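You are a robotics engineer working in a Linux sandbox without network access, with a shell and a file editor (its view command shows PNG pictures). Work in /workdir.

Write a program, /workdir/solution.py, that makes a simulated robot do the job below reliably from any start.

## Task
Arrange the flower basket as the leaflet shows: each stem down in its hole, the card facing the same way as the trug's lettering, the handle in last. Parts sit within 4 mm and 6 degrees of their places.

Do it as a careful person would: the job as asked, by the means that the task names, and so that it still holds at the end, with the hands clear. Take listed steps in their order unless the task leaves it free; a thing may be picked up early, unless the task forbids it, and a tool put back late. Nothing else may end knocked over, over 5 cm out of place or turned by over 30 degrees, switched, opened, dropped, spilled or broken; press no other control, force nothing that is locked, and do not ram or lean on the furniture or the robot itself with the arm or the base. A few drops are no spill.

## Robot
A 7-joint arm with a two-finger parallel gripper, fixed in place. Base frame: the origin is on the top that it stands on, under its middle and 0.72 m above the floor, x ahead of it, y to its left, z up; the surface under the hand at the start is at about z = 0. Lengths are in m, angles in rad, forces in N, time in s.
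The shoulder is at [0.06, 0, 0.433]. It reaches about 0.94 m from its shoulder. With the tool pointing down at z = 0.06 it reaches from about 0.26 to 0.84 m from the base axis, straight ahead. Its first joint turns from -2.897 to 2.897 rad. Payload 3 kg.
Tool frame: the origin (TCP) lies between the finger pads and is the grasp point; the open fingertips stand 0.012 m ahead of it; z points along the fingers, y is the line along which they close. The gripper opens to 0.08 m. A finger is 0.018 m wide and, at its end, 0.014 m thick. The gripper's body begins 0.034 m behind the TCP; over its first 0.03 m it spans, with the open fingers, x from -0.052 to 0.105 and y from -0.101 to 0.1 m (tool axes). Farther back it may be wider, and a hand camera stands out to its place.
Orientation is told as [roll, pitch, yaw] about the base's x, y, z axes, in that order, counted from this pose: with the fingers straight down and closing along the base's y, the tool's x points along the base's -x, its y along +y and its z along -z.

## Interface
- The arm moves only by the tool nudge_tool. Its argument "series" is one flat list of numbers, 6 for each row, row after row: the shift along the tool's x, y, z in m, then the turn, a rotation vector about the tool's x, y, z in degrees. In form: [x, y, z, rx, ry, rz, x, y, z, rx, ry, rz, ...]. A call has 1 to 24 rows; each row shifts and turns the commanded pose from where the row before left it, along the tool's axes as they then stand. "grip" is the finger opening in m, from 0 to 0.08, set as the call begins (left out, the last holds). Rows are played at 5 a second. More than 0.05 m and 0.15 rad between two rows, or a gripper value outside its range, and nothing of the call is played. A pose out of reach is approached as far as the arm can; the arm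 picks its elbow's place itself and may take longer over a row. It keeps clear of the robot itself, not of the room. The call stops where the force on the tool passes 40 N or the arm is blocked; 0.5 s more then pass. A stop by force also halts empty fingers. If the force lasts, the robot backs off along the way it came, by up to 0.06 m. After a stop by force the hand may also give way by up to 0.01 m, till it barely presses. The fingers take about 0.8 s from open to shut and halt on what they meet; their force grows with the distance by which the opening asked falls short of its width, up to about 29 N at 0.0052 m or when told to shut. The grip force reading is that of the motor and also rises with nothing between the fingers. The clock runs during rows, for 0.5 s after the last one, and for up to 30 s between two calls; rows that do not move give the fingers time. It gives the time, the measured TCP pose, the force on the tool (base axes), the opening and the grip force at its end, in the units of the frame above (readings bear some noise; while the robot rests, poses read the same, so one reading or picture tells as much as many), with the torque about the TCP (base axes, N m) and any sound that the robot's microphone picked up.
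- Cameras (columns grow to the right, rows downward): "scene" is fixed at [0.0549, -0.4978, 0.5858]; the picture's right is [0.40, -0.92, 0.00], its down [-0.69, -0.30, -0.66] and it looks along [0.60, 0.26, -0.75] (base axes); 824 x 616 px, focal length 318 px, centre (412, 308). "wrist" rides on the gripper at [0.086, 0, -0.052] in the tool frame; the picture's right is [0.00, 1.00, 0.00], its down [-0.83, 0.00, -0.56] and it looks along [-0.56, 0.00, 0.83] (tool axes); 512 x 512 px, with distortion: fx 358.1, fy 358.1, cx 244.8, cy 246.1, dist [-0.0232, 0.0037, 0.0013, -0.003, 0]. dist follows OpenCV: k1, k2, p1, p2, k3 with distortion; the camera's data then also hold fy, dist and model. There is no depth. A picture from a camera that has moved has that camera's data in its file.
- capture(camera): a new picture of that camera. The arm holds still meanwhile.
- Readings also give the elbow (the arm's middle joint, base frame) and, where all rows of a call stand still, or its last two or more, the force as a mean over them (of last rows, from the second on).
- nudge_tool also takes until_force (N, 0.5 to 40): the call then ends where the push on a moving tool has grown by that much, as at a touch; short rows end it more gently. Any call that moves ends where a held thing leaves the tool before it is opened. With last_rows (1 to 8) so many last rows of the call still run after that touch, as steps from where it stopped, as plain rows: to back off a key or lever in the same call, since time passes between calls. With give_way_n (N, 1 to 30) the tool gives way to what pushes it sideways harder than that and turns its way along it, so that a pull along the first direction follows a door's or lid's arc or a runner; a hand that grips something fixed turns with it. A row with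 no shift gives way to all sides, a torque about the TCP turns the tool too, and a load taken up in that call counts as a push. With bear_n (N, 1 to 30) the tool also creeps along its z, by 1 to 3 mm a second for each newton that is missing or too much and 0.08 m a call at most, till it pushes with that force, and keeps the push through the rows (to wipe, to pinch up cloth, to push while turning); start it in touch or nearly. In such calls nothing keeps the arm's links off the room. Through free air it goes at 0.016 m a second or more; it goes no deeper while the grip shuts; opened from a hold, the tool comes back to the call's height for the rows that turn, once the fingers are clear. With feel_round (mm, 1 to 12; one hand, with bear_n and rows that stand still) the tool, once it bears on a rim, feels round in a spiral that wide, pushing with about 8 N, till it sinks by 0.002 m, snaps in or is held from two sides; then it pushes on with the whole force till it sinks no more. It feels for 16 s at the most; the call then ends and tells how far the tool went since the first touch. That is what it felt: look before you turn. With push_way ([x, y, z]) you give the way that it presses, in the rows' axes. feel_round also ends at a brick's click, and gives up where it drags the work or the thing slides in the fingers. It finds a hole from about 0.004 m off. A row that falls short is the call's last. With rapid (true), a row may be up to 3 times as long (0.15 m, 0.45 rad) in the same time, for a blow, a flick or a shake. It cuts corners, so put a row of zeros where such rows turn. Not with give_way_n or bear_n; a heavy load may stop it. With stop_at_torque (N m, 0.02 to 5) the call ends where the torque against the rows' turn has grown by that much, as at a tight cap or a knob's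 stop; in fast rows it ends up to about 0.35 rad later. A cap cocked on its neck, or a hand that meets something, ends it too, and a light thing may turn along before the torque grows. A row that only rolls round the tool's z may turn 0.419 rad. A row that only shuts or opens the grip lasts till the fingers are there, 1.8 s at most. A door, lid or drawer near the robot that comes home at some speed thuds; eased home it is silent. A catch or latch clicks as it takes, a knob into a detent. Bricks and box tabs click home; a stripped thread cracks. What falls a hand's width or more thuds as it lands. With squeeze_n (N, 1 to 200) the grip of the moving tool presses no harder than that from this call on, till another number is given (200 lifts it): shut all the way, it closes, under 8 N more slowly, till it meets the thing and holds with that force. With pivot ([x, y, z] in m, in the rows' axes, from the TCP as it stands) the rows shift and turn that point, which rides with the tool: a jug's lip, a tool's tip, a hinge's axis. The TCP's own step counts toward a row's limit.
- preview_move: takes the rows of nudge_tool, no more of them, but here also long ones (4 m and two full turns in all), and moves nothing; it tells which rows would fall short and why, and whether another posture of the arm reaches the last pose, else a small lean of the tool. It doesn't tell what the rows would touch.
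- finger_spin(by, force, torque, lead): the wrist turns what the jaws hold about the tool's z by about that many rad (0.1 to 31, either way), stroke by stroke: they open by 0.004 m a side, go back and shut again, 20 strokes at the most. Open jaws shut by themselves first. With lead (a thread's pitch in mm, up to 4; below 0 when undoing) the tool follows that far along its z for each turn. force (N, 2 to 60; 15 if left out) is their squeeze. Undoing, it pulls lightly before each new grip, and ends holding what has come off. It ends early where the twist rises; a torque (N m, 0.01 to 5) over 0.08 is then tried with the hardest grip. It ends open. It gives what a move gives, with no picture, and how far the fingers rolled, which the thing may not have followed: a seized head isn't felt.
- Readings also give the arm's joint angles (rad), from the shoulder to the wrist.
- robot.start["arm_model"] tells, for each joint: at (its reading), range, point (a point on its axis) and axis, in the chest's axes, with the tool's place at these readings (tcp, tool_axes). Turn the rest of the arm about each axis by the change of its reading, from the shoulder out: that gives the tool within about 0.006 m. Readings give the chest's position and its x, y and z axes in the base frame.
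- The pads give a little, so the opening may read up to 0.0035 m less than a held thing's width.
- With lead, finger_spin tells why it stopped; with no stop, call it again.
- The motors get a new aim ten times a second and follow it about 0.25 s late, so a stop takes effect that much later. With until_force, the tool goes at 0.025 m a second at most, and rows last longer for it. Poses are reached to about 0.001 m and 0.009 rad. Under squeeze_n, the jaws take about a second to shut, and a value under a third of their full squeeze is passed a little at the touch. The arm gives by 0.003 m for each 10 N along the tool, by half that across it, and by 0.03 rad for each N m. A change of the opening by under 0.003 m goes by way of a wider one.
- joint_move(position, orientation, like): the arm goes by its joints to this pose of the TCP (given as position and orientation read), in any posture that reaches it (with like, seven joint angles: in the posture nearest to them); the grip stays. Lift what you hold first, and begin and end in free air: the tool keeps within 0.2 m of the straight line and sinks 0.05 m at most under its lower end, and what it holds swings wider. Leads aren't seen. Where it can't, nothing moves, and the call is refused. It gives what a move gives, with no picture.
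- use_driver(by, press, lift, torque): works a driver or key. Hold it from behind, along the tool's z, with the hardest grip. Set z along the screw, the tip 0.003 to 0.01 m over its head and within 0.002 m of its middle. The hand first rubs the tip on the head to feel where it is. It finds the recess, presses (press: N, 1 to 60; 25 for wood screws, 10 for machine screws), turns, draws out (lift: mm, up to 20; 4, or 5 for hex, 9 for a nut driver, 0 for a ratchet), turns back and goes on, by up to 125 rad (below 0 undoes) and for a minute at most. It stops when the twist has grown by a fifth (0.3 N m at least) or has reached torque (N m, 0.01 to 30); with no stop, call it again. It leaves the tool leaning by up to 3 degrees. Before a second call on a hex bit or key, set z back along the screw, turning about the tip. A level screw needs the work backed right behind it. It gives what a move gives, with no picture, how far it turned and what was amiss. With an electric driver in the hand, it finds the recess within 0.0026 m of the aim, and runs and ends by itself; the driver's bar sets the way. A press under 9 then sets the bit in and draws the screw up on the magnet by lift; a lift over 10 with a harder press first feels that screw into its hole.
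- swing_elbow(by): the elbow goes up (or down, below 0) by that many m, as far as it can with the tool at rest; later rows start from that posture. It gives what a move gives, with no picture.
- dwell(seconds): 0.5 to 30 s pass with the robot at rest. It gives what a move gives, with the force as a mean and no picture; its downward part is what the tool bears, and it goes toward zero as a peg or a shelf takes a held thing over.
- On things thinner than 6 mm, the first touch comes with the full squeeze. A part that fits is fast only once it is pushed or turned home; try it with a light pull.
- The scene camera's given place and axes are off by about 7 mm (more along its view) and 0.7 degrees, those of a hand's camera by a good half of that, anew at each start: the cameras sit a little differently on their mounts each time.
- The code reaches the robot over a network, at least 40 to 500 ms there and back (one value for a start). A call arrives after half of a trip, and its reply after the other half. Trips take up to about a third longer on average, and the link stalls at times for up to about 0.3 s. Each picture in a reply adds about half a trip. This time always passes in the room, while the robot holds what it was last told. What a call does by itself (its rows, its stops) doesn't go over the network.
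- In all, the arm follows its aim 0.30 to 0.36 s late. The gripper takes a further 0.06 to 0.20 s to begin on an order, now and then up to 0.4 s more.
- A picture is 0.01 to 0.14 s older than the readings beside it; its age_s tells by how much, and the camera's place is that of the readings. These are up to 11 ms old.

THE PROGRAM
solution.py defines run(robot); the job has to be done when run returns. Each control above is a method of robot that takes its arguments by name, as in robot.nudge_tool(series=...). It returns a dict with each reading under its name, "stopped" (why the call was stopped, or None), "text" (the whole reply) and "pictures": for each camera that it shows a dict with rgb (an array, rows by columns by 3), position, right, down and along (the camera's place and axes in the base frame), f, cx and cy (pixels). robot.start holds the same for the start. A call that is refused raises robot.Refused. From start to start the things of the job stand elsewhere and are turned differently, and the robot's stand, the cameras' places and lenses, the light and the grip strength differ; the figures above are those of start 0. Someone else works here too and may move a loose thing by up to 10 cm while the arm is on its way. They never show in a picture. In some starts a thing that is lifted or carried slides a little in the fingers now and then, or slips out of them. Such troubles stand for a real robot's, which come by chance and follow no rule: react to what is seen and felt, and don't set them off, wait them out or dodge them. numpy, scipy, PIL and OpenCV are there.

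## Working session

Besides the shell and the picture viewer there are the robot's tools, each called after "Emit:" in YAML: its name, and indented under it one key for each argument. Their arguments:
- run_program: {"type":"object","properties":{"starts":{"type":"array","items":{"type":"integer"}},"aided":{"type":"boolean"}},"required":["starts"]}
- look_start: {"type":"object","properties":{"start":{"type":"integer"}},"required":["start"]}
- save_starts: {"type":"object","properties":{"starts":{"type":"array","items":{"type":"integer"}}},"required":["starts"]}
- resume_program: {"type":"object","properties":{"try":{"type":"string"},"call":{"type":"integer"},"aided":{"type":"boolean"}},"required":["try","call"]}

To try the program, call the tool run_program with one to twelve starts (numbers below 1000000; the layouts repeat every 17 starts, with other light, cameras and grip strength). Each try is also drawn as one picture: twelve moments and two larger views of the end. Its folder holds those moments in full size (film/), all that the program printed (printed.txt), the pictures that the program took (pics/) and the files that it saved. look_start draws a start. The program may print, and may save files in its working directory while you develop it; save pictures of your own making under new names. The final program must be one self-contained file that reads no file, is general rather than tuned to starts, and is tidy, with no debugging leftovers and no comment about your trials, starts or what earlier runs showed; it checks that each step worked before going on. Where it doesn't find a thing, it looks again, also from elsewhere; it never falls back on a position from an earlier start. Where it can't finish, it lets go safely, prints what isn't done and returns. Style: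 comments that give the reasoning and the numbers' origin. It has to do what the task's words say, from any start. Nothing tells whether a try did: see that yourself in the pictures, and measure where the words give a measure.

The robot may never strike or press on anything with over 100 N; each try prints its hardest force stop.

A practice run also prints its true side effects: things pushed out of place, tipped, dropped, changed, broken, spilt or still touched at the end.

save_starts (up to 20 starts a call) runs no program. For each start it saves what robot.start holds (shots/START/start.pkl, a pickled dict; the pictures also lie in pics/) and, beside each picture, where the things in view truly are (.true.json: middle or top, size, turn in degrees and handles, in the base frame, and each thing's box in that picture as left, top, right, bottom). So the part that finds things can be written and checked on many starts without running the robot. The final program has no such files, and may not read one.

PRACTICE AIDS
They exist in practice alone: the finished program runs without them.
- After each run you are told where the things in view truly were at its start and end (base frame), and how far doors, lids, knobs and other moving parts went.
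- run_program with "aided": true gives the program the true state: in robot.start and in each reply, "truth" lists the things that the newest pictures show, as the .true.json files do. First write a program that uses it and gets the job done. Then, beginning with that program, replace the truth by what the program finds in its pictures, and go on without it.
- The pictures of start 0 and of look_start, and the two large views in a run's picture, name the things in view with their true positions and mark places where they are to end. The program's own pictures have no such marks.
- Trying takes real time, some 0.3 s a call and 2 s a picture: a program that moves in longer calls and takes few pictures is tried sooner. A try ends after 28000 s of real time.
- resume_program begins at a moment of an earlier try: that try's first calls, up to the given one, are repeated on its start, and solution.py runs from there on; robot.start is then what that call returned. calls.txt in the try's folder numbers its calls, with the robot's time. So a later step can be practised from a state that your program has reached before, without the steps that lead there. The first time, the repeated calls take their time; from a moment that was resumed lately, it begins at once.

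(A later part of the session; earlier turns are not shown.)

```bash
cd /workdir; cat parts/80_world*
```

```text
# ---------------------------------------------------------------------------------------------
# The world: finding the things, and keeping track of them.
# ---------------------------------------------------------------------------------------------

FLOWERS = (SUNFLOWER, DAISY, DAISY, RED_ROSE, RED_ROSE, PINK_ROSE, PINK_ROSE, LAVENDER, LAVENDER)
PARTS = (BRICK, HANDLE, CARD, *FLOWERS)
CARRIERS = (TRUG, RACK, BOARD, BRICK)
HOMES = {HANDLE: (0, 0.07, BOARD_TOP), CARD: (0, 0.023, BOARD_TOP)}  # on the handle board
ARM_REACH = 1.0    # nothing farther from the base than this can be picked up
NEAR = 0.38        # a picture from within this shows a thing to about 1 mm


def note(*words):
    pass


def off_stand(places):
    return (norm(places) < ARM_REACH + 0.1) & (Obstacles([STAND]).point_gap(places) > 0)


class World:
    """What is known of the room and of the things in it, and the looking that finds it out."""

    def __init__(self, arm, eyes):
        self.arm, self.eyes = arm, eyes
        self.things, self.walls = [], Shape()
        self.held = None    # the thing in the hand, which is not among the others
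        self.unseen = 0.27  # how high things not yet found may be: at first, the leaflet

    def all_of(self, *kinds):
        return [thing for thing in self.things if thing.kind in kinds]

    def one(self, kind):
        if not self.all_of(kind):
            raise Trouble(f"the {kind.name} was not found")
        return self.all_of(kind)[0]

    def obstacles(self, *without):
        return Obstacles([slab(0), self.walls] + self.screens(*without).shapes)

    def vacant(self, *without):
        """A test for places that are over the table and in no known thing."""
        things, walls = self.screens(*without), Obstacles([self.walls])
        anchors = np.array([thing.anchor for thing in self.things if thing not in without])
        # The room's walls are drawn inward to be safe, so a thing may seem to be a little in one.
        return lambda places: (norm(places) < ARM_REACH) & (things.point_gap(places) > 0.003) \
            & (walls.point_gap(places * (1, 1, 0)) > -0.03) & (norm(places[:, None] - anchors).min(1) > 0.016)

    # -- Looking -------------------------------------------------------------------------------

    def screens(self, *without):
        """What may stand between the camera and a thing."""
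        return Obstacles([STAND] + [thing.shape() for thing in self.things if thing not in without])

    def look(self, target, directions, costs, distances):
        return self.eyes.look(target, directions, costs, distances, self.obstacles(), self.unseen)

    def sweep(self, cells, views, distance):
        """Looks till the cells of GROUND have each been seen from so many directions."""
        spots = GROUND[::3, ::3][cells[::3, ::3]] + 0.015 * UP
        spots = spots[(norm(spots) < ARM_REACH) & (Obstacles([STAND]).point_gap(spots) > 0.02)]
        nearness = np.exp(-0.5 * (norm(spots[:, None] - spots) / (0.22 * distance)) ** 2)
        hopeless, directions = np.zeros(len(spots), bool), cone(0, 0.25, 0.5, 0.7)

        def lacking():
            count, first = np.zeros(len(spots)), np.zeros((len(spots), 3))
            for picture in self.eyes.pictures:
                way = picture.eye - spots
                new = picture.shows(picture.pixels(spots)) & (norm(way) < 1.45 * distance) \
                    & (unit(way)[:, 2] > 0.6) & ((unit(way) * first).sum(1) < 0.95)
                first[new & (count == 0)] = unit(way)[new & (count == 0)]
                count += new
            return np.maximum(views - count, 0) * ~hopeless, first

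        lack, first = lacking()
        while (nearness @ lack).max(initial=0) > 5:
            best = (nearness @ lack * (lack > 0)).argmax()
            costs = 0.8 * (1 - directions[:, 2]) + 2 * (directions @ first[best] > 0.9)
            costs += 3 * self.screens().hides(spots[best] + directions, spots[best][None])[:, 0]
            self.look(spots[best], directions, costs, distance * np.array([1, 1.15, 1.3]))
            before, (lack, first) = lack, lacking()
            note("sweep", spots[best], before.sum(), lack.sum())
            if nearness[best] @ lack > 0.7 * nearness[best] @ before:
                hopeless |= nearness[best] > 0.4
                lack[hopeless] = 0

    def near_views(self, thing, count=2):
        """Pictures of a thing from near and from different sides; it takes those that are lacking."""
        middle, screens, points = thing.middle, self.screens(thing), thing.points
        probes = carry(thing.frame, np.concatenate([inner for _, inner, _ in thing.kind.marks])[::2])

        def awkward(directions):
            own = directions @ thing.frame[:3, :3]
            return own ** 2 @ thing.kind.end_on + 0.5 * (thing.kind is CARD) * own[:, 1] + 0.8 * (1 - directions[:, 2]) \
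                + 4 * screens.hides(middle + 0.3 * directions, probes).mean(1)

        def repeated(directions, pictures):
            """A stem's slant shows only in views from different sides of it."""
            axis = thing.frame[:3, 2] * (thing.kind in FLOWERS)
            off_axis = np.eye(3) - 0.7 * np.outer(axis, axis)
            return sum((ramp(unit(directions @ off_axis) @ unit(off_axis @ (each.eye - middle)), 0.85, 0.12)
                        for each in pictures), 0)

        directions, views = cone(0, 0.3, 0.55, 0.8, 1.0), []
        costs = awkward(directions)
        for picture in showing(self.eyes.pictures, middle, NEAR):
            direction = unit(picture.eye - middle)
            if awkward(direction[None]) < costs.min() + 0.5 and repeated(direction, views) < 0.5 \
                    and picture.shows(picture.pixels(points)).mean() > 0.9:
                views.append(picture)
        for _ in range(count - len(views)):
            picture = self.look(middle, directions, costs + 3 * repeated(directions, views), (0.26, 0.31, 0.37))
            views += [picture] if picture else []
        return views

    # -- Finding -------------------------------------------------------------------------------

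    def fit(self, thing, pictures, doubts, reaches, pivot=None):
        """Fits a thing's outline, by default about its anchor, knowing what boxes may hide it."""
        boxes = Obstacles(Shape(other.shape().boxes) for other in self.things if other is not thing)
        pivot = pose(thing.kind.anchor[1]) if pivot is None else pivot
        return fit_outlines([Fit(thing, pictures, doubts, pivot, boxes)], reaches)[0]

    def stances(self, kind, frame):
        """How a thing that is roughly at a frame may stand or lie: each a frame and its doubts."""
        (x, y, z), yaw = carry(frame, kind.anchor[1]), yaw_of(frame)
        if kind in FLOWERS and abs(frame[2, 2]) < 0.45:
            head, floors = carry(frame, np.mean(kind.drum[:2]) * UP), (0, BOARD_TOP)
            frames = [lying(kind, head, np.arctan2(frame[1, 2], frame[0, 2]), floor, tip_floor)
                      for floor in floors for tip_floor in floors + (None,) * (kind in ROSES)]
            return [(each, (0.0004, 0.01, 0.01, 0.15, 0.005, 0.01)) for each in frames
                    if abs(carry(each, kind.anchor[1])[2] - z) < 0.006 and abs(each - frame)[2, 3] < 0.009]
        if frame[2, 2] < 0.7:
            return []
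        if kind in HOMES:
            x, y, z = carry(self.one(BOARD).frame, HOMES[kind])
            return [(flat_pose(x, y, yaw, z), (0.0005, 0.0005, 0.0002, 0.03, 0.03, 0.2))]
        if kind in FLOWERS:
            return [(flat_pose(x, y, yaw, BOARD_TOP), (0.005, 0.005, 0.0002, 0.03, 0.03, 0.01))]
        return [(flat_pose(x, y, yaw, z), FLAT) for z in (0, BOARD_TOP, TRUG_FLOOR)]

    def settle(self, thing, views):
        """Sets a thing's frame to what fits some near pictures best: the frame that it has, or
        one that a search close by comes up with. Tells whether that fits well."""
        kind, before, vacant = thing.kind, thing.frame, self.vacant(thing)
        found = search(kind, views, lambda places: vacant(places) & (norm(places - thing.anchor) < 0.05))
        frames = [before] + [each.frame for _, each in found[:2]]
        frames = [frame if frame[:3, 0] @ before[:3, 0] > 0 else frame @ HALF_TURN for frame in frames]
        trials = []

        def attempt(frame, doubts, pivot, bonus):
            thing.frame = frame
            match = self.fit(thing, views, doubts, REACHES[2:] if kind.anchor[2] else REACHES, pivot)
            fit = score(kind, thing.frame, views)
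            trials.append(((match.found - 0.3) * match.in_view + 0.2 * fit + bonus, match.found, fit, thing.frame))

        for frame in frames:
            attempt(frame, LOOSE, None, 0)
        # Two pictures fix a height or a tilt less well than a hole or the table does, so a
        # stance wins a tie.
        for frame in before, max(trials, key=lambda trial: trial[0])[-1]:
            for stance in self.stances(kind, frame):
                attempt(*stance, np.eye(4), 0.08)
        _, found, fit, thing.frame = max(trials, key=lambda trial: trial[0])
        note("settle", thing, len(views), fit, found, np.round([t[0] for t in trials], 2))
        # Real things show over half of their outline; look-alikes in the prints under a third.
        return fit > 0.25 and found > 0.45

    def confirm(self, thing):
        """Looks at a thing from near, and sets its frame; tells whether it is there."""
        for _ in range(2):
            views, before = self.near_views(thing), Thing(thing.kind, thing.frame)
            good = len(views) > 1 and self.settle(thing, views)
            # The views were chosen for the first guess; if that was far off, choose again.
            if not good or norm(before.anchor - thing.anchor) < 0.03 and before.frame[:3, 2] @ thing.frame[:3, 2] > 0.8:
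                break
        return good and (not thing.kind.writing or self.read(thing))

    def read(self, thing):
        """Settles which side of a thing its writing is on, looking at it squarely if need be."""
        directions = cone(0, 0.3, 0.55, 0.8, 1.0, 1.15)
        for side in (1, -1):
            if tell_front(thing, self.eyes.pictures):
                return True
            hidden = self.screens(thing).hides(thing.anchor + directions, thing.anchor[None])[:, 0]
            self.look(thing.anchor, directions, 4 * (side * directions @ thing.frame[:3, 1] + hidden), (0.24, 0.3))
        return tell_front(thing, self.eyes.pictures)

    def missing(self):
        """The kinds of the basket's parts whose places are not known, one for each part."""
        known = Counter(thing.kind for thing in self.things + [self.held] if thing)
        return list((Counter(PARTS) - known).elements())

    def find(self, kind):
        """Searches the pictures so far for the missing things of a kind."""
        guesses = search(kind, self.eyes.pictures, self.vacant())
        note("guesses", kind.name, *[fit for fit, _ in guesses])
        for fit, guess in guesses[:5]:
            if kind in self.missing() and fit > 0.3 and self.vacant()(guess.anchor[None])[0] \
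                    and self.confirm(guess) and self.vacant()(guess.anchor[None])[0]:
                self.things.append(guess)

    def around(self, points, margin):
        """The cells of GROUND within a margin of some points, and inside the room."""
        ground = GROUND + 0.015 * UP
        near = np.min([norm(ground[..., :2] - point[:2]) for point in points], 0) < margin
        return near & (Obstacles([self.walls]).point_gap(ground) > -0.02)

    # -- The first survey ----------------------------------------------------------------------

    def survey(self):
        self._find_room()
        self._calibrate()
        self._find_parts()

    def _find_room(self):
        """From high up and from over the things only, finds the big things and the walls."""
        hand = carry(self.arm.tool, lattice((-0.06, 0.11), (-0.104, 0.104), 0))
        inside = np.concatenate([hand, 0.25 * heading(np.arange(12) * np.pi / 6)])
        ground = np.zeros(GROUND.shape[:2], bool)
        # The arm hides part of the table from the scene camera, so that looks again each round.
        for turn, margin in enumerate((3, 12, 24, 40)):
            scene = self.eyes.overview()
            ground |= coloured_ground(scene)
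            self.walls = fence(np.concatenate([GROUND[ground], inside]))
            self.sweep(cv2.dilate(ground.astype(np.uint8), disc(margin)) > 0, 1, 0.48)
            if turn and self._place_big_things():
                corners = np.concatenate([thing.points for thing in self.things])
                self.walls = room(self.one(LEAFLET).frame, corners, self.eyes.pictures + [scene])
                return
        raise Trouble("the trug, the boards and the leaflet were not all found")

    def _big_things(self, find, count, level):
        """The best few things that a search finds. If too few of them score over a level, it first
        looks at those parts of the likeliest ones that no picture shows."""
        pictures, found, directions = self.eyes.pictures, find(), cone(0, 0.25, 0.5, 0.7)
        if sum(fit > level for fit, _ in found) < count:
            for fit, thing in found[:count + 1]:
                marks = carry(thing.frame, np.concatenate([points for _, *both in thing.kind.marks for points in both]))
                unseen = marks[~np.any([each.shows(each.pixels(marks)) for each in pictures], 0)]
                if fit > 0.2 and len(unseen) > 1:
                    self.look(unseen.mean(0), directions, 0.8 * (1 - directions[:, 2]), (0.48, 0.55, 0.62))
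            found = find()
        things = [thing for fit, thing in found[:count] if fit > level]
        for thing in things:
            self.fit(thing, showing(pictures, thing.anchor)[:5], FLAT, (0.015, 0.008, 0.004))
        note("big", *things, *[fit for fit, _ in found])
        return things

    def _place_big_things(self):
        """Tells whether the trug, both boards and the leaflet are all found. Seen whole, each
        scores over 0.75; a blue tray next door scores up to 0.65 as a trug."""
        pictures, self.things = self.eyes.pictures, []
        self.things += self._big_things(lambda: search(TRUG, pictures, off_stand), 1, 0.72)
        boards = self._big_things(lambda: search(RACK, pictures, off_stand), 2, 0.6)
        self.things += [board for board in boards if tell_board(board, pictures) > 0.15]
        if not all(self.all_of(kind) for kind in (TRUG, RACK, BOARD)):
            return False
        others = np.array([thing.middle for thing in self.things] + [np.zeros(3)])
        self.things += self._big_things(lambda: search_leaflet(pictures, others), 1, 0.5)
        return bool(self.all_of(LEAFLET))

    def _calibrate(self):
        """The trug's sharp edges, seen from all round, show how the camera sits on the hand."""
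        trug, board = self.one(TRUG), self.one(BOARD)
        # Till they are seen, the handle and the card are taken to stand in their blocks, where
        # they are most in the way. Of the rest, a lavender in the rack is highest.
        self.things += [Thing(kind, board.frame @ pose(home)) for kind, home in HOMES.items()]
        self.unseen, directions = 0.16, cone(0, 0.25, 0.5, 0.75, 0.95)
        hidden = self.screens(trug).hides(trug.anchor + directions, trug.points).mean(1)
        for wish in unit([(0, -1, 1), (0, 0, 1), (0, 1, 1), (1, 0, 1.5), (-1, 0, 1.5)]):
            costs = 6 * (1 - directions @ trug.frame[:3, :3] @ wish) + 3 * hidden
            self.look(trug.anchor, directions, costs, (0.28, 0.34))
        match, = fit_outlines([Fit(trug, showing(self.eyes.pictures, trug.anchor), FLAT)], REACHES, self.eyes.wrist)
        note("calibrated", trug, match.found, self.eyes.wrist.error[:3, 3], turn_of(self.eyes.wrist.error[:3, :3]))
        if match.found < 0.4 or not self.read(trug):
            raise Trouble("the trug and its lettering could not be made out")

    def _find_parts(self):
        for board in self.all_of(RACK, BOARD):
            self.fit(board, showing(self.eyes.pictures, board.anchor)[:6], FLAT, REACHES[1:5])
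        for thing in self.all_of(*HOMES):
            self.near_views(thing)
        self.fit(self.one(BOARD), showing(self.eyes.pictures, self.one(BOARD).anchor)[:6], FLAT, REACHES[3:])
        for thing in self.all_of(*HOMES):
            if not self.confirm(thing):
                self.things.remove(thing)
        middles = [points for thing in self.all_of(TRUG, RACK) for points in (thing.points, thing.middle)]
        self._find_missing(np.vstack(middles), (0.13, 0.25, 0.45))
        self.fit(self.one(RACK), showing(self.eyes.pictures, self.one(RACK).anchor)[:6], FLAT, REACHES[3:])

    def _find_missing(self, points, margins):
        """Searches ever farther round some points till all the basket's parts are known."""
        for margin in margins:
            if not self.missing():
                break
            self.sweep(self.around(points, margin), 2, 0.36)
            for kind in dict.fromkeys(self.missing()):
                self.find(kind)
        self.unseen = 0.08

    # -- Keeping track -------------------------------------------------------------------------

    def riders(self, base):
        """The things that stand or lie on another."""
        half, back = base.kind.shape.boxes[0][1], inverse(base.frame)
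        places = [(thing, carry(back, thing.frame[:3, 3])) for thing in self.things]
        return [thing for thing, at in places if at[2] > 0.005 and (np.abs(at[:2]) < half[:2]).all()]

    def move(self, thing, frame):
        change = frame @ inverse(thing.frame)
        for each in [thing] + (self.riders(thing) if thing.kind in CARRIERS else []):
            each.frame = change @ each.frame

    def in_trug(self, thing):
        x, y, z = carry(inverse(self.one(TRUG).frame), thing.frame[:3, 3])
        return thing.upright and abs(x) < 0.1 and abs(y) < 0.03 and 0.005 < z < 0.06

    def present(self, thing, pictures):
        """Whether a thing's colour is at its place, as far as some pictures show that."""
        points, screens = carry(thing.frame, thing.kind.marks[0][1]), self.screens(thing)
        fits = []
        for picture in pictures:
            pixels = picture.pixels(points)
            pixels = pixels[picture.shows(pixels) & ~screens.hides(picture.eye[None], points)[0]]
            fits += list(sum(picture.sample(picture.mask(colour), pixels) for colour in thing.kind.anchor[0]))
        note("present", thing, len(fits), len(points), np.mean(fits or [0]))
        # A daisy's petals, the most open of all, cover about half of their ring.
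        return len(fits) < len(points) / 2 or np.mean(fits) > 0.2

    def stays(self, thing, pictures):
        """Whether some pictures show a thing at its place, or too little to say otherwise. Its
        frame takes up a small change."""
        if thing.kind in FLOWERS and self.in_trug(thing):
            return self.present(thing, pictures)  # its green stem does not show against the brick
        if thing.kind in CARRIERS:
            doubts, pivot = (0.001, 0.001, 1e-5, 1e-5, 1e-5, 0.015), np.eye(4)
        elif thing.upright:  # in a hole it can only lean and turn
            doubts, pivot = (0.0005, 0.0005, 0.0005, 0.02, 0.02, 0.05), np.eye(4)
        else:
            doubts = (0.002, 0.002, 0.0005, 0.01, 0.01, 0.04)
            pivot = inverse(thing.frame) @ pose(thing.anchor)
        seen = Thing(thing.kind, thing.frame)
        match, = fit_outlines([Fit(seen, pictures, doubts, pivot, self.screens(thing))], REACHES[2:])
        change = norm(seen.points - thing.points).max()
        note("stays", thing, seen, len(pictures), *match, change)
        if match.found > 0.4 and change < 0.008:
            self.move(thing, seen.frame)
        # Where a thing has gone, under 12 % of its outline finds an edge by chance. In the full
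        # basket an outline is hard to follow, and little can move there.
        return match.found > 0.17 and change < 0.008 or match.in_view < 0.15 \
            or self.in_trug(thing) and thing.kind is CARD and self.present(thing, pictures)

    def follow(self, thing):
        """Finds a trug or a board that has been pushed, and takes along what is on it."""
        found = search(thing.kind, self.eyes.pictures, lambda at: (norm(at - thing.anchor) < 0.16) & off_stand(at))
        for fit, guess in found[:1]:
            if guess.frame[:3, 0] @ thing.frame[:3, 0] < 0:
                guess.frame = guess.frame @ HALF_TURN
            self.move(thing, guess.frame)
            guess.frame = thing.frame
            fit_outlines([Fit(guess, showing(self.eyes.pictures, guess.anchor)[:5], FLAT)], REACHES)
            note("follow", thing, guess, fit)
            self.move(thing, guess.frame)

    def review(self, place):
        """Looks afresh round a place where something was amiss, and finds what has moved or fallen."""
        self.eyes.pictures.clear()
        self.unseen = 0.22  # the handle's height
        self.sweep(self.around(place[None], 0.16), 2, 0.38)
        for thing in sorted(self.things, key=lambda each: CARRIERS.index(each.kind) if each.kind in CARRIERS else 9):
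            views = showing(self.eyes.pictures, thing.anchor, 0.55)[:4]
            if thing.kind is not LEAFLET and norm((thing.middle - place)[:2]) < 0.25 and len(views) > 1 \
                    and not self.stays(thing, views) \
                    and not (self.in_trug(thing) and self.stays(thing, self.near_views(thing))):
                if thing.kind in PARTS:
                    self.things.remove(thing)
                else:
                    self.follow(thing)
        self.unseen = 0.22 if HANDLE in self.missing() else 0.16
        self._find_missing(place[None], (0.16, 0.3, 0.5))
```

```bash
cd /workdir; cat parts/30_arm*
```

```text
# ---------------------------------------------------------------------------------------------
# The arm: its kinematics, ways between poses, and the calls that move it.
# ---------------------------------------------------------------------------------------------

OPEN = 0.08
FULL, GENTLE = 200, 4  # squeezes: all that the motor gives (29 N), and some 100 times a flower's weight
SWING_ROOMS = (0.025, 0.012)  # to leave round a move by the joints: as a rule, and in a tight corner
Exit = namedtuple("Exit", "length joints tool")


class Chain:
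    """Forward and inverse kinematics from the arm model that the robot gives."""

    SPARE = 0.06  # rad to keep from a joint's ends; the model is good to about 0.01 rad
    # The robot refuses joint moves with the elbow folded or the upper arm back farther than this.
    FOLDED, BACK = 2.7, -0.85

    def __init__(self, start):
        model = start["arm_model"]
        chest = pose(start["chest position"], np.transpose(start["chest axes"]))
        self.rest = np.array(model["at"])
        self.low, self.high = np.transpose(model["range"])
        self.axes = unit(np.array(model["axis"]) @ chest[:3, :3].T)
        self.points = carry(chest, model["point"])
        self.tool = chest @ pose(model["tcp"], np.transpose(model["tool_axes"]))
        self.crosses = np.cross(np.eye(3), self.axes[:, None])
        # Balls round the links, each with the joint it rides on: upper arm, elbow, forearm,
        # wrist. The forearm's flat half and the wrist's cap lie on the right of the arm.
        shoulder, upper, elbow, wrist = self.points[1:5]
        left, along = self.axes[5], self.axes[4]
        self.links = [(2, rod((shoulder + upper) / 2, upper, 0.07)),
                      (3, rod(elbow - 0.05 * self.axes[3], elbow + 0.05 * self.axes[3], 0.07)),
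                      (4, rod(wrist - 0.33 * along, wrist - 0.2 * along, 0.065)),
                      (4, rod(wrist - 0.2 * along - 0.05 * left, wrist - 0.08 * left, 0.045)),
                      (5, rod(wrist - 0.07 * left, wrist, 0.058))]

    def motions(self, joints):
        """How each link has moved from the model's posture: n x 7 poses."""
        angle = (joints - self.rest)[..., None, None]
        rotation = np.eye(3) + np.sin(angle) * self.crosses \
            + (1 - np.cos(angle)) * (self.crosses @ self.crosses)
        result = pose(self.points - (rotation @ self.points[..., None])[..., 0], rotation)
        for joint in range(1, 7):
            result[:, joint] = result[:, joint - 1] @ result[:, joint]
        return result

    def forward(self, joints):
        return self.motions(joints)[:, 6] @ self.tool

    def link_balls(self, joints):
        moved = self.motions(joints)
        middles = np.concatenate([carry(moved[:, j], balls[:, :3]) for j, balls in self.links], 1)
        return middles, np.concatenate([balls[:, 3] for _, balls in self.links])

    def spare(self, joints):
        return np.minimum(joints - self.low, self.high - joints).min(-1)

    def strain(self, joints):
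        """A cost that is low for postures with the elbow up and all joints off their ends."""
        near = np.maximum(0.45 - np.minimum(joints - self.low, self.high - joints), 0)
        return 6 * (near ** 2).sum(-1) + 0.12 * joints[..., 2] ** 2 + 0.04 * joints[..., 4] ** 2 \
            + 2 * np.maximum(0.7 - joints[..., 3], 0) + np.maximum(joints[..., 3] - self.FOLDED + 0.1, 0)

    def solve(self, joints, tools, rounds, ease=0.0):
        """Damped least-squares steps toward the tool poses, and whether each got there. With
        ease the elbow also swings to less strain; without, it moves least, as the robot's does."""
        for _ in range(rounds):
            moved = self.motions(joints)
            now = moved[:, 6] @ self.tool
            axes = (moved[..., :3, :3] @ self.axes[..., None])[..., 0]
            points = (moved[..., :3, :3] @ self.points[..., None])[..., 0] + moved[..., :3, 3]
            # Turns count as the shift they cause 0.3 m away.
            columns = np.concatenate([np.cross(axes, now[:, None, :3, 3] - points), 0.3 * axes], -1)
            turn = turn_of(tools[:, :3, :3] @ np.swapaxes(now[:, :3, :3], 1, 2))
            error = np.concatenate([tools[:, :3, 3] - now[:, :3, 3], 0.3 * turn], -1)
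            push = np.maximum(0.45 - (joints - self.low), 0) - np.maximum(0.45 - (self.high - joints), 0)
            wish = ease * (3 * push - joints * (0, 0, 0.12, 0, 0.04, 0, 0))
            rows = np.swapaxes(columns, 1, 2)
            damping = (2e-5 + 0.05 * (error ** 2).sum(-1))[:, None, None] * np.eye(6)
            wanted = error[..., None] - rows @ wish[..., None]
            step = wish + (columns @ np.linalg.solve(rows @ columns + damping, wanted))[..., 0]
            step /= np.maximum(np.abs(step).max(-1, keepdims=True) / 0.5, 1)
            joints = np.clip(joints + step, self.low + self.SPARE, self.high - self.SPARE)
        length, angle = gap_between(self.forward(joints), tools)
        return joints, (length < 0.0015) & (angle < 0.01)

    def postures(self, tools, now):
        """Postures for each tool pose, from several first guesses: n x guesses x 7, and which hold."""
        shapes = np.array([(0, 0.2, 0, 2.2, 0, 0.8, 0), (0.6, 0.3, -0.7, 2.2, 1.2, 1.0, 0),
                           (-0.6, 0.3, 0.7, 2.2, -1.2, 1.0, 0), (0.9, 0.6, -1.2, 2.3, -1.3, 0.8, 0),
                           (-0.9, 0.6, 1.2, 2.3, 1.3, 0.8, 0)])
        wrist = carry(tools, (0.0, 0.0, -0.2)) - self.points[0]
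        guess = np.tile(shapes, (len(tools), 1, 1))
        guess[..., 0] += np.arctan2(wrist[:, 1], wrist[:, 0])[:, None]
        guess = np.concatenate([guess, np.tile(now, (len(tools), 1, 1))], 1).reshape(-1, 7)
        goals = np.repeat(tools, len(shapes) + 1, 0)
        # The last joint starts at the roll that fits best, taken within its range.
        left = np.swapaxes(self.forward(guess)[:, :3, :3], 1, 2) @ goals[:, :3, :3]
        roll = guess[:, 6] + np.arctan2(left[:, 1, 0] - left[:, 0, 1], left[:, 0, 0] + left[:, 1, 1])
        middle = (self.low[6] + self.high[6]) / 2
        guess[:, 6] = (roll - middle + np.pi) % (2 * np.pi) - np.pi + middle
        joints, _ = self.solve(np.clip(guess, self.low, self.high), goals, 22, ease=0.35)
        joints, good = self.solve(joints, goals, 5)
        return joints.reshape(len(tools), -1, 7), good.reshape(len(tools), -1)

    def track(self, joints, way):
        """The postures along a row of close poses, or None if the arm cannot follow it."""
        result, joints = [], joints[None]
        for tool in way:
            after, good = self.solve(joints, tool[None], 3)
            if not good[0] or np.abs(after - joints).max() > 0.45:
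                return None
            joints = after
            result.append(joints[0])
        return np.array(result)


class Arm:
    """The robot, with its last readings and the pose that it was last told."""

    def __init__(self, robot):
        self.robot, self.chain = robot, Chain(robot.start)
        self.load = NO_BALLS  # what the hand holds, in the tool's axes
        self.refused = np.zeros((0, 7))  # the postures that the robot would not swing to
        self.chance = np.random.default_rng(0)
        self._read(robot.start)
        self.aim, self.opening = self.tool, self.width

    def _read(self, reply):
        rotation = Rotation.from_euler("xyz", reply["orientation"]).as_matrix() @ TOOL_DOWN
        self.tool = pose(reply["position"], rotation)
        self.joints = np.array(reply["joint angles"])
        self.width, self.force = reply["grip_width"], np.array(reply["wrist_force"])
        self.stopped = reply["stopped"]

    # -- Calls ---------------------------------------------------------------------------------

    def _play(self, way, rest=1, **options):
        """Plays close poses as rows, then rests; tells whether the tool got there unhindered."""
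        way = np.concatenate([way, np.repeat(way[-1:], rest, 0)])
        for first in range(0, len(way), 24):
            part = way[first:first + 24]
            steps = inverse(np.concatenate([self.aim[None], part[:-1]])) @ part
            rows = np.column_stack([steps[:, :3, 3], np.degrees(turn_of(steps[:, :3, :3]))])
            self._read(self.robot.nudge_tool(series=rows.round(6).ravel().tolist(), **options))
            self.aim = part[-1]
            if self.stopped:
                break
        length, angle = gap_between(self.aim, self.tool)
        if self.stopped or length > 0.006 or angle > 0.04:
            self.aim = self.tool
            return False
        return True

    def line(self, *stops, step=0.035, **options):
        """Goes straight from stop to stop at step m a row (a row lasts 0.2 s)."""
        corners = [self.aim, *stops]
        turn = min(0.13, 4 * step)
        return self._play(np.concatenate([straight(a, b, step, turn)
                                          for a, b in zip(corners, corners[1:])]), **options)

    def shift(self, offset, **options):
        return self.line(shifted(self.aim, offset), **options)

    def trim(self, goal, point):
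        """Brings the tool to goal, as judged at a point that rides with it. Joint friction leaves
        about 0.7 mm after any move, and a full correction overshoots, so it makes 70 % at a time."""
        for _ in range(4):
            at = carry(self.tool, point)
            shift, turn = carry(goal, point) - at, turn_of(goal[:3, :3] @ self.tool[:3, :3].T)
            if norm(shift * (1, 1, 0.5)) < 0.0004 and norm(turn) < 0.004:
                break
            self.line(pose(at + 0.7 * shift, spin(0.7 * turn)) @ pose(-at) @ self.aim)

    def grip(self, opening, squeeze=FULL):
        """Sets the opening and waits for the fingers; returns the width that they then read."""
        self.opening = float(np.clip(opening, 0, OPEN))
        for _ in range(1 if squeeze == FULL else 5):  # they shut slowly for a gentle squeeze
            before = self.width
            self._play(self.aim[None], rest=0, grip=self.opening, squeeze_n=squeeze)
            if abs(self.width - before) < 0.001:
                break
        return self.width

    def swing(self, joints, tool):
        """Goes by the joints to a pose; tells whether it got there in the posture asked."""
        with warnings.catch_warnings(action="ignore"):  # at a pitch of 90 degrees any roll will do
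            angles = Rotation.from_matrix(tool[:3, :3] @ TOOL_DOWN).as_euler("xyz")
        try:
            self._read(self.robot.joint_move(position=tool[:3, 3].tolist(),
                                             orientation=angles.tolist(), like=joints.tolist()))
        except self.robot.Refused:
            self.refused = np.vstack([self.refused, joints])
            return False
        arrived = not self.stopped and gap_between(tool, self.tool)[0] < 0.006
        self.aim = tool if arrived else self.tool
        return arrived

    # -- Ways ----------------------------------------------------------------------------------

    def body_gap(self, joints, obstacles):
        """What is left between the arm's links and the obstacles, beyond the room they need."""
        middles, radii = self.chain.link_balls(joints)
        others = Obstacles(shape for shape in obstacles.shapes if shape is not STAND)
        gap = (others.point_gap(middles) - radii).min(1) - ARM_ROOM
        # Only the forearm and the wrist can swing down to the stand.
        far = len(self.chain.links[0][1]) + len(self.chain.links[1][1])
        to_stand = (Obstacles([STAND]).point_gap(middles[:, far:]) - radii[far:]).min(1)
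        return np.minimum(gap, to_stand)

    def shuns(self, joints):
        """Whether a posture is no good for a swing to begin or end in."""
        return joints[3] > Chain.FOLDED or joints[1] < Chain.BACK \
            or (np.abs(self.refused - joints).max(1) < 0.12).any()

    def _gaps(self, tools, joints, obstacles):
        hand = hand_boxes(max(self.opening, self.width))
        return np.minimum.reduce([obstacles.hand_gap(tools, hand), self.body_gap(joints, obstacles),
                                  obstacles.load_gap(tools, self.load)])

    def _straight_way(self, joints, start, end, obstacles, room):
        """The posture after a straight move that keeps room from the obstacles, else None.
        Near an end that is itself closer than that, the move only has to come no closer."""
        way = np.concatenate([start[None], straight(start, end, 0.015, 0.08)])
        from_start, to_end = (norm(way[:, :3, 3] - each[:3, 3]) for each in (start, end))

        def keeps_off(gaps):
            need = np.minimum(min(gaps[0], 0.001) + 0.06 * from_start, min(gaps[-1], 0.001) + 0.06 * to_end)
            return (gaps >= np.minimum(need - 0.001, room)).all()

        if not keeps_off(obstacles.hand_gap(way, hand_boxes(max(self.opening, self.width)))) \
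                or not keeps_off(obstacles.load_gap(way, self.load)):
            return None
        postures = self.chain.track(joints, way)
        return postures[-1] if postures is not None and keeps_off(self.body_gap(postures, obstacles)) else None

    def _swing_clear(self, start, end, obstacles, room):
        count = int(np.abs(end - start).max() / (2 * room)) + 2  # a link's end goes up to 0.9 m a rad
        postures = np.linspace(start, end, count)
        return all(self._gaps(self.chain.forward(part), part, obstacles).min() > room
                   for part in (postures[len(postures) // 9::len(postures) // 4 + 1], postures))

    def _legs(self, start, end):
        """A swing as legs. The robot refuses one that strays 0.2 m from the line or dips 0.05 m,
        so those are split."""
        tools = self.chain.forward(np.linspace(start, end, 21))
        places = tools[:, :3, 3]
        if norm(places - np.linspace(places[0], places[-1], 21)).max() < 0.13 \
                and places[:, 2].min() > min(places[0, 2], places[-1, 2]) - 0.03:
            return [(end, tools[-1])]
        return self._legs(start, (start + end) / 2) + self._legs((start + end) / 2, end)

    def holding(self, width, load):
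        """The arm as it would be with another opening and load, to plan with."""
        other = copy.copy(self)
        other.opening, other.width, other.load = width, width, load
        return other

    def exits(self, joints, tool, obstacles, room=SWING_ROOMS[0]):
        """Yields the Exits to free air that lie straight from a pose, nearest first. Up is tried
        first, then back, then aslant."""
        inward = unit((self.chain.points[0] - tool[:3, 3]) * (1, 1, 0))
        inward *= np.clip(4 * norm((tool[:3, 3] - self.chain.points[0])[:2]) - 1.8, -0.4, 0.6)
        ways = unit([UP, UP - 0.4 * tool[:3, 2], UP + inward, -tool[:3, 2], *cone(0.6, 1.1, count=8)])
        hand = hand_boxes(max(self.opening, self.width))
        for length in (0.0, 0.07, 0.14, 0.22, 0.32):
            ends = shifted(tool, length * ways[:None if length else 1])
            ends = ends[np.minimum(obstacles.hand_gap(ends, hand), obstacles.load_gap(ends, self.load)) > room + 0.002]
            for end in ends:
                after = self._straight_way(joints, tool, end, obstacles, 0.008)
                if after is not None and not self.shuns(after) \
                        and self._gaps(end[None], after[None], obstacles)[0] > room + 0.002:
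                    yield Exit(length, after, end)
                    break

    def lowest(self, tool):
        """The height of the lowest point of the hand and its load at a pose."""
        middles, halves, _ = hand_boxes(max(self.opening, self.width))
        return tool[2, 3] + min((middles @ tool[2, :3] - halves @ np.abs(tool[2, :3])).min(),
                                (self.load[:, :3] @ tool[2, :3] - self.load[:, 3]).min(initial=0))

    def withdraw(self, obstacles, height=0.0):
        """Goes straight out to free air, and on up, if it can, till the hand is well over a height."""
        _, joints, end = next(self.exits(self.joints, self.aim, obstacles), (0, self.joints, self.aim))
        stops, lack = [end], height + 0.04 - self.lowest(end)
        for rise in np.array([1, 0.6, 0.3] if lack > 0.005 and height else []) * lack:
            after = self._straight_way(joints, end, shifted(end, rise * UP), obstacles, 0.012)
            if after is not None and self.chain.strain(after) < self.chain.strain(joints) + 0.4 and not self.shuns(after) \
                    and self._gaps(shifted(end, rise * UP)[None], after[None], obstacles)[0] > 0.027:
                stops.append(shifted(end, rise * UP))
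                break
        if gap_between(self.aim, stops[-1])[0] > 0.001:
            self.line(*stops, step=0.025)

    def _branches(self, tree, other, obstacles, room):
        """New ways for a tree of ways, roomiest first. Each goes on from the nearest way's end
        toward one of the other tree's ends, or toward a posture with the hand high."""
        ends, theirs = (np.array([way[-1] for way in each]) for each in (tree, other))
        aims = np.concatenate([each[self.chance.integers(len(each), size=12)] for each in (ends, theirs)])
        aims[::2, 1:6] = -0.3, 0, 2.2, 0, 1.2
        aims += self.chance.normal(0, 0.4, aims.shape)
        aims = np.clip(aims, self.chain.low + 0.1, self.chain.high - 0.1)
        nearest = norm(aims[:, None] - ends).argmin(1)
        steps = aims - ends[nearest]
        steps *= 1.8 * room / np.abs(steps).max(1, keepdims=True)
        rays = ends[nearest, None] + np.arange(1, 11)[:, None] * steps[:, None]
        flat = rays.reshape(-1, 7)
        gaps = self._gaps(self.chain.forward(flat), flat, obstacles).reshape(len(rays), -1)
        gaps[(self.chain.spare(rays) < 0.05) | (rays[..., 3] > Chain.FOLDED) | (rays[..., 1] < Chain.BACK)] = -1
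        last = np.cumprod(gaps > room, 1).sum(1) - 1
        return [tree[nearest[index]] + [rays[index, last[index]]]
                for index in np.argsort(-gaps[np.arange(len(rays)), last]) if last[index] > 1]

    def _roam(self, firsts, lasts, obstacles, room):
        """Postures to swing through from one of firsts to one of lasts, or None. Random trees
        grow from both sides till they meet; then the way's corners are cut."""
        trees = [[[each] for each in side] for side in (firsts, lasts)]
        for side in (0, 1) * 15:
            tree, other = trees[side], trees[1 - side]
            new = self._branches(tree, other, obstacles, room)
            tree += new
            for way in new[:3]:
                meets = min(other, key=lambda each: norm(each[-1] - way[-1]))
                if self._swing_clear(way[-1], meets[-1], obstacles, room):
                    whole, kept = (way + meets[::-1])[::1 - 2 * side], [0]
                    while kept[-1] < len(whole) - 1:
                        kept += [next((later for later in range(len(whole) - 1, kept[-1] + 1, -1)
                                       if self._swing_clear(whole[kept[-1]], whole[later], obstacles, room)),
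                                      kept[-1] + 1)]
                    return [whole[index] for index in kept]
        return None

    def route(self, joints, tool, obstacles, onward=(), strain=0.3):
        """Legs to a pose, each (posture or None for a straight move, pose); None if there is no
        way. A straight move is taken if it adds no more than some strain, and the arm can also
        follow the onward poses after it."""
        length, angle = gap_between(self.aim, tool)
        if length < 0.35 and angle < 1.7:
            after = self._straight_way(self.joints, self.aim, tool, obstacles, 0.012)
            if after is not None and self.chain.strain(after) < self.chain.strain(joints) + strain \
                    and self.follows(after, [tool, *onward], obstacles) is not None:
                return [(None, tool)]
        for room in SWING_ROOMS:
            sides = [list(self.exits(*each, obstacles, room)) for each in ((self.joints, self.aim), (joints, tool))]
            pairs = sorted(itertools.product(*sides), key=lambda pair: pair[0].length + pair[1].length)
            way = next(([out.joints, into.joints] for out, into in pairs
                        if self._swing_clear(out.joints, into.joints, obstacles, room)), None)
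            if pairs and not way:
                way = self._roam(*([each.joints for each in side] for side in sides), obstacles, room)
            if way:
                out, into = next((out, into) for out, into in pairs if out.joints is way[0] and into.joints is way[-1])
                legs = [leg for a, b in zip(way, way[1:]) for leg in self._legs(a, b)]
                return [(None, out.tool)] * (out.length > 0) + legs[:-1] + [(into.joints, into.tool)] \
                    + [(None, tool)] * (into.length > 0)
        return None

    def follows(self, joints, stops, obstacles):
        """The posture after going straight through some stops with the links clear, else None."""
        way = [stops[0][None]] + [straight(a, b, 0.02, 0.1) for a, b in zip(stops, stops[1:])]
        postures = self.chain.track(joints, np.concatenate(way))
        return postures[-1] if postures is not None and self.body_gap(postures, obstacles).min() > 0 else None

    def travel(self, legs, obstacles):
        """Goes along a route; tells whether it got to the end. Where the robot will not swing, as
        close to itself or to the table, the tool goes as much of that way in rows as it can."""
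        for joints, tool in legs:
            if not (self.line(tool) if joints is None else self.swing(joints, tool)):
                if joints is not None and not self.stopped:
                    tools = self.chain.forward(np.linspace(self.joints, joints, 13))[1:]
                    count = next((count for count in (12, 8, 5, 3)
                                  if self.follows(self.joints, [self.aim, *tools[:count]], obstacles) is not None), 0)
                    if count:
                        self.line(*tools[:count])
                return False
        return True

    def reachable(self, tools, obstacles, effort=0.1):
        """For each pose the best posture and its cost (infinite where there is none)."""
        joints, good = self.chain.postures(tools, self.joints)
        cost = self.chain.strain(joints) + effort * np.abs(joints - self.joints).max(-1)
        gap = np.full(good.shape, -1.0)
        gap[good] = self.body_gap(joints[good], obstacles)
        cost = np.where(gap > 0, cost + 20 * np.maximum(0.02 - gap, 0), np.inf)
        best = cost.argmin(1)
        return joints[np.arange(len(tools)), best], cost.min(1)

    def go_to_any(self, tools, costs, obstacles, height):
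        """Goes to the cheapest of some poses that is clear, within reach and over a height, if
        there is one. It keeps over that height on the way too, unless it cannot rise to it."""
        wider = Obstacles(obstacles.shapes + [slab(height)])
        self.withdraw(obstacles, height)
        on_the_way = wider if self.lowest(self.aim) > height + 0.03 else obstacles
        gap = np.minimum(wider.hand_gap(tools, hand_boxes(max(self.opening, self.width))),
                         wider.load_gap(tools, self.load))
        costs = np.where(gap > 0.015, costs + 10 * np.maximum(0.03 - gap, 0), np.inf)
        order = cheapest(costs)

        def choices():
            for first in range(0, min(len(order), 400), 80):
                batch = order[first:first + 80]
                joints, strain = self.reachable(tools[batch], wider)
                yield from ((joints[best], tools[batch[best]]) for best in cheapest(costs[batch] + strain)[:2])

        for joints, tool in itertools.islice(choices(), 4):
            legs = self.route(joints, tool, on_the_way)
            if legs is not None and self.travel(legs, on_the_way):
                return True
        return False
```

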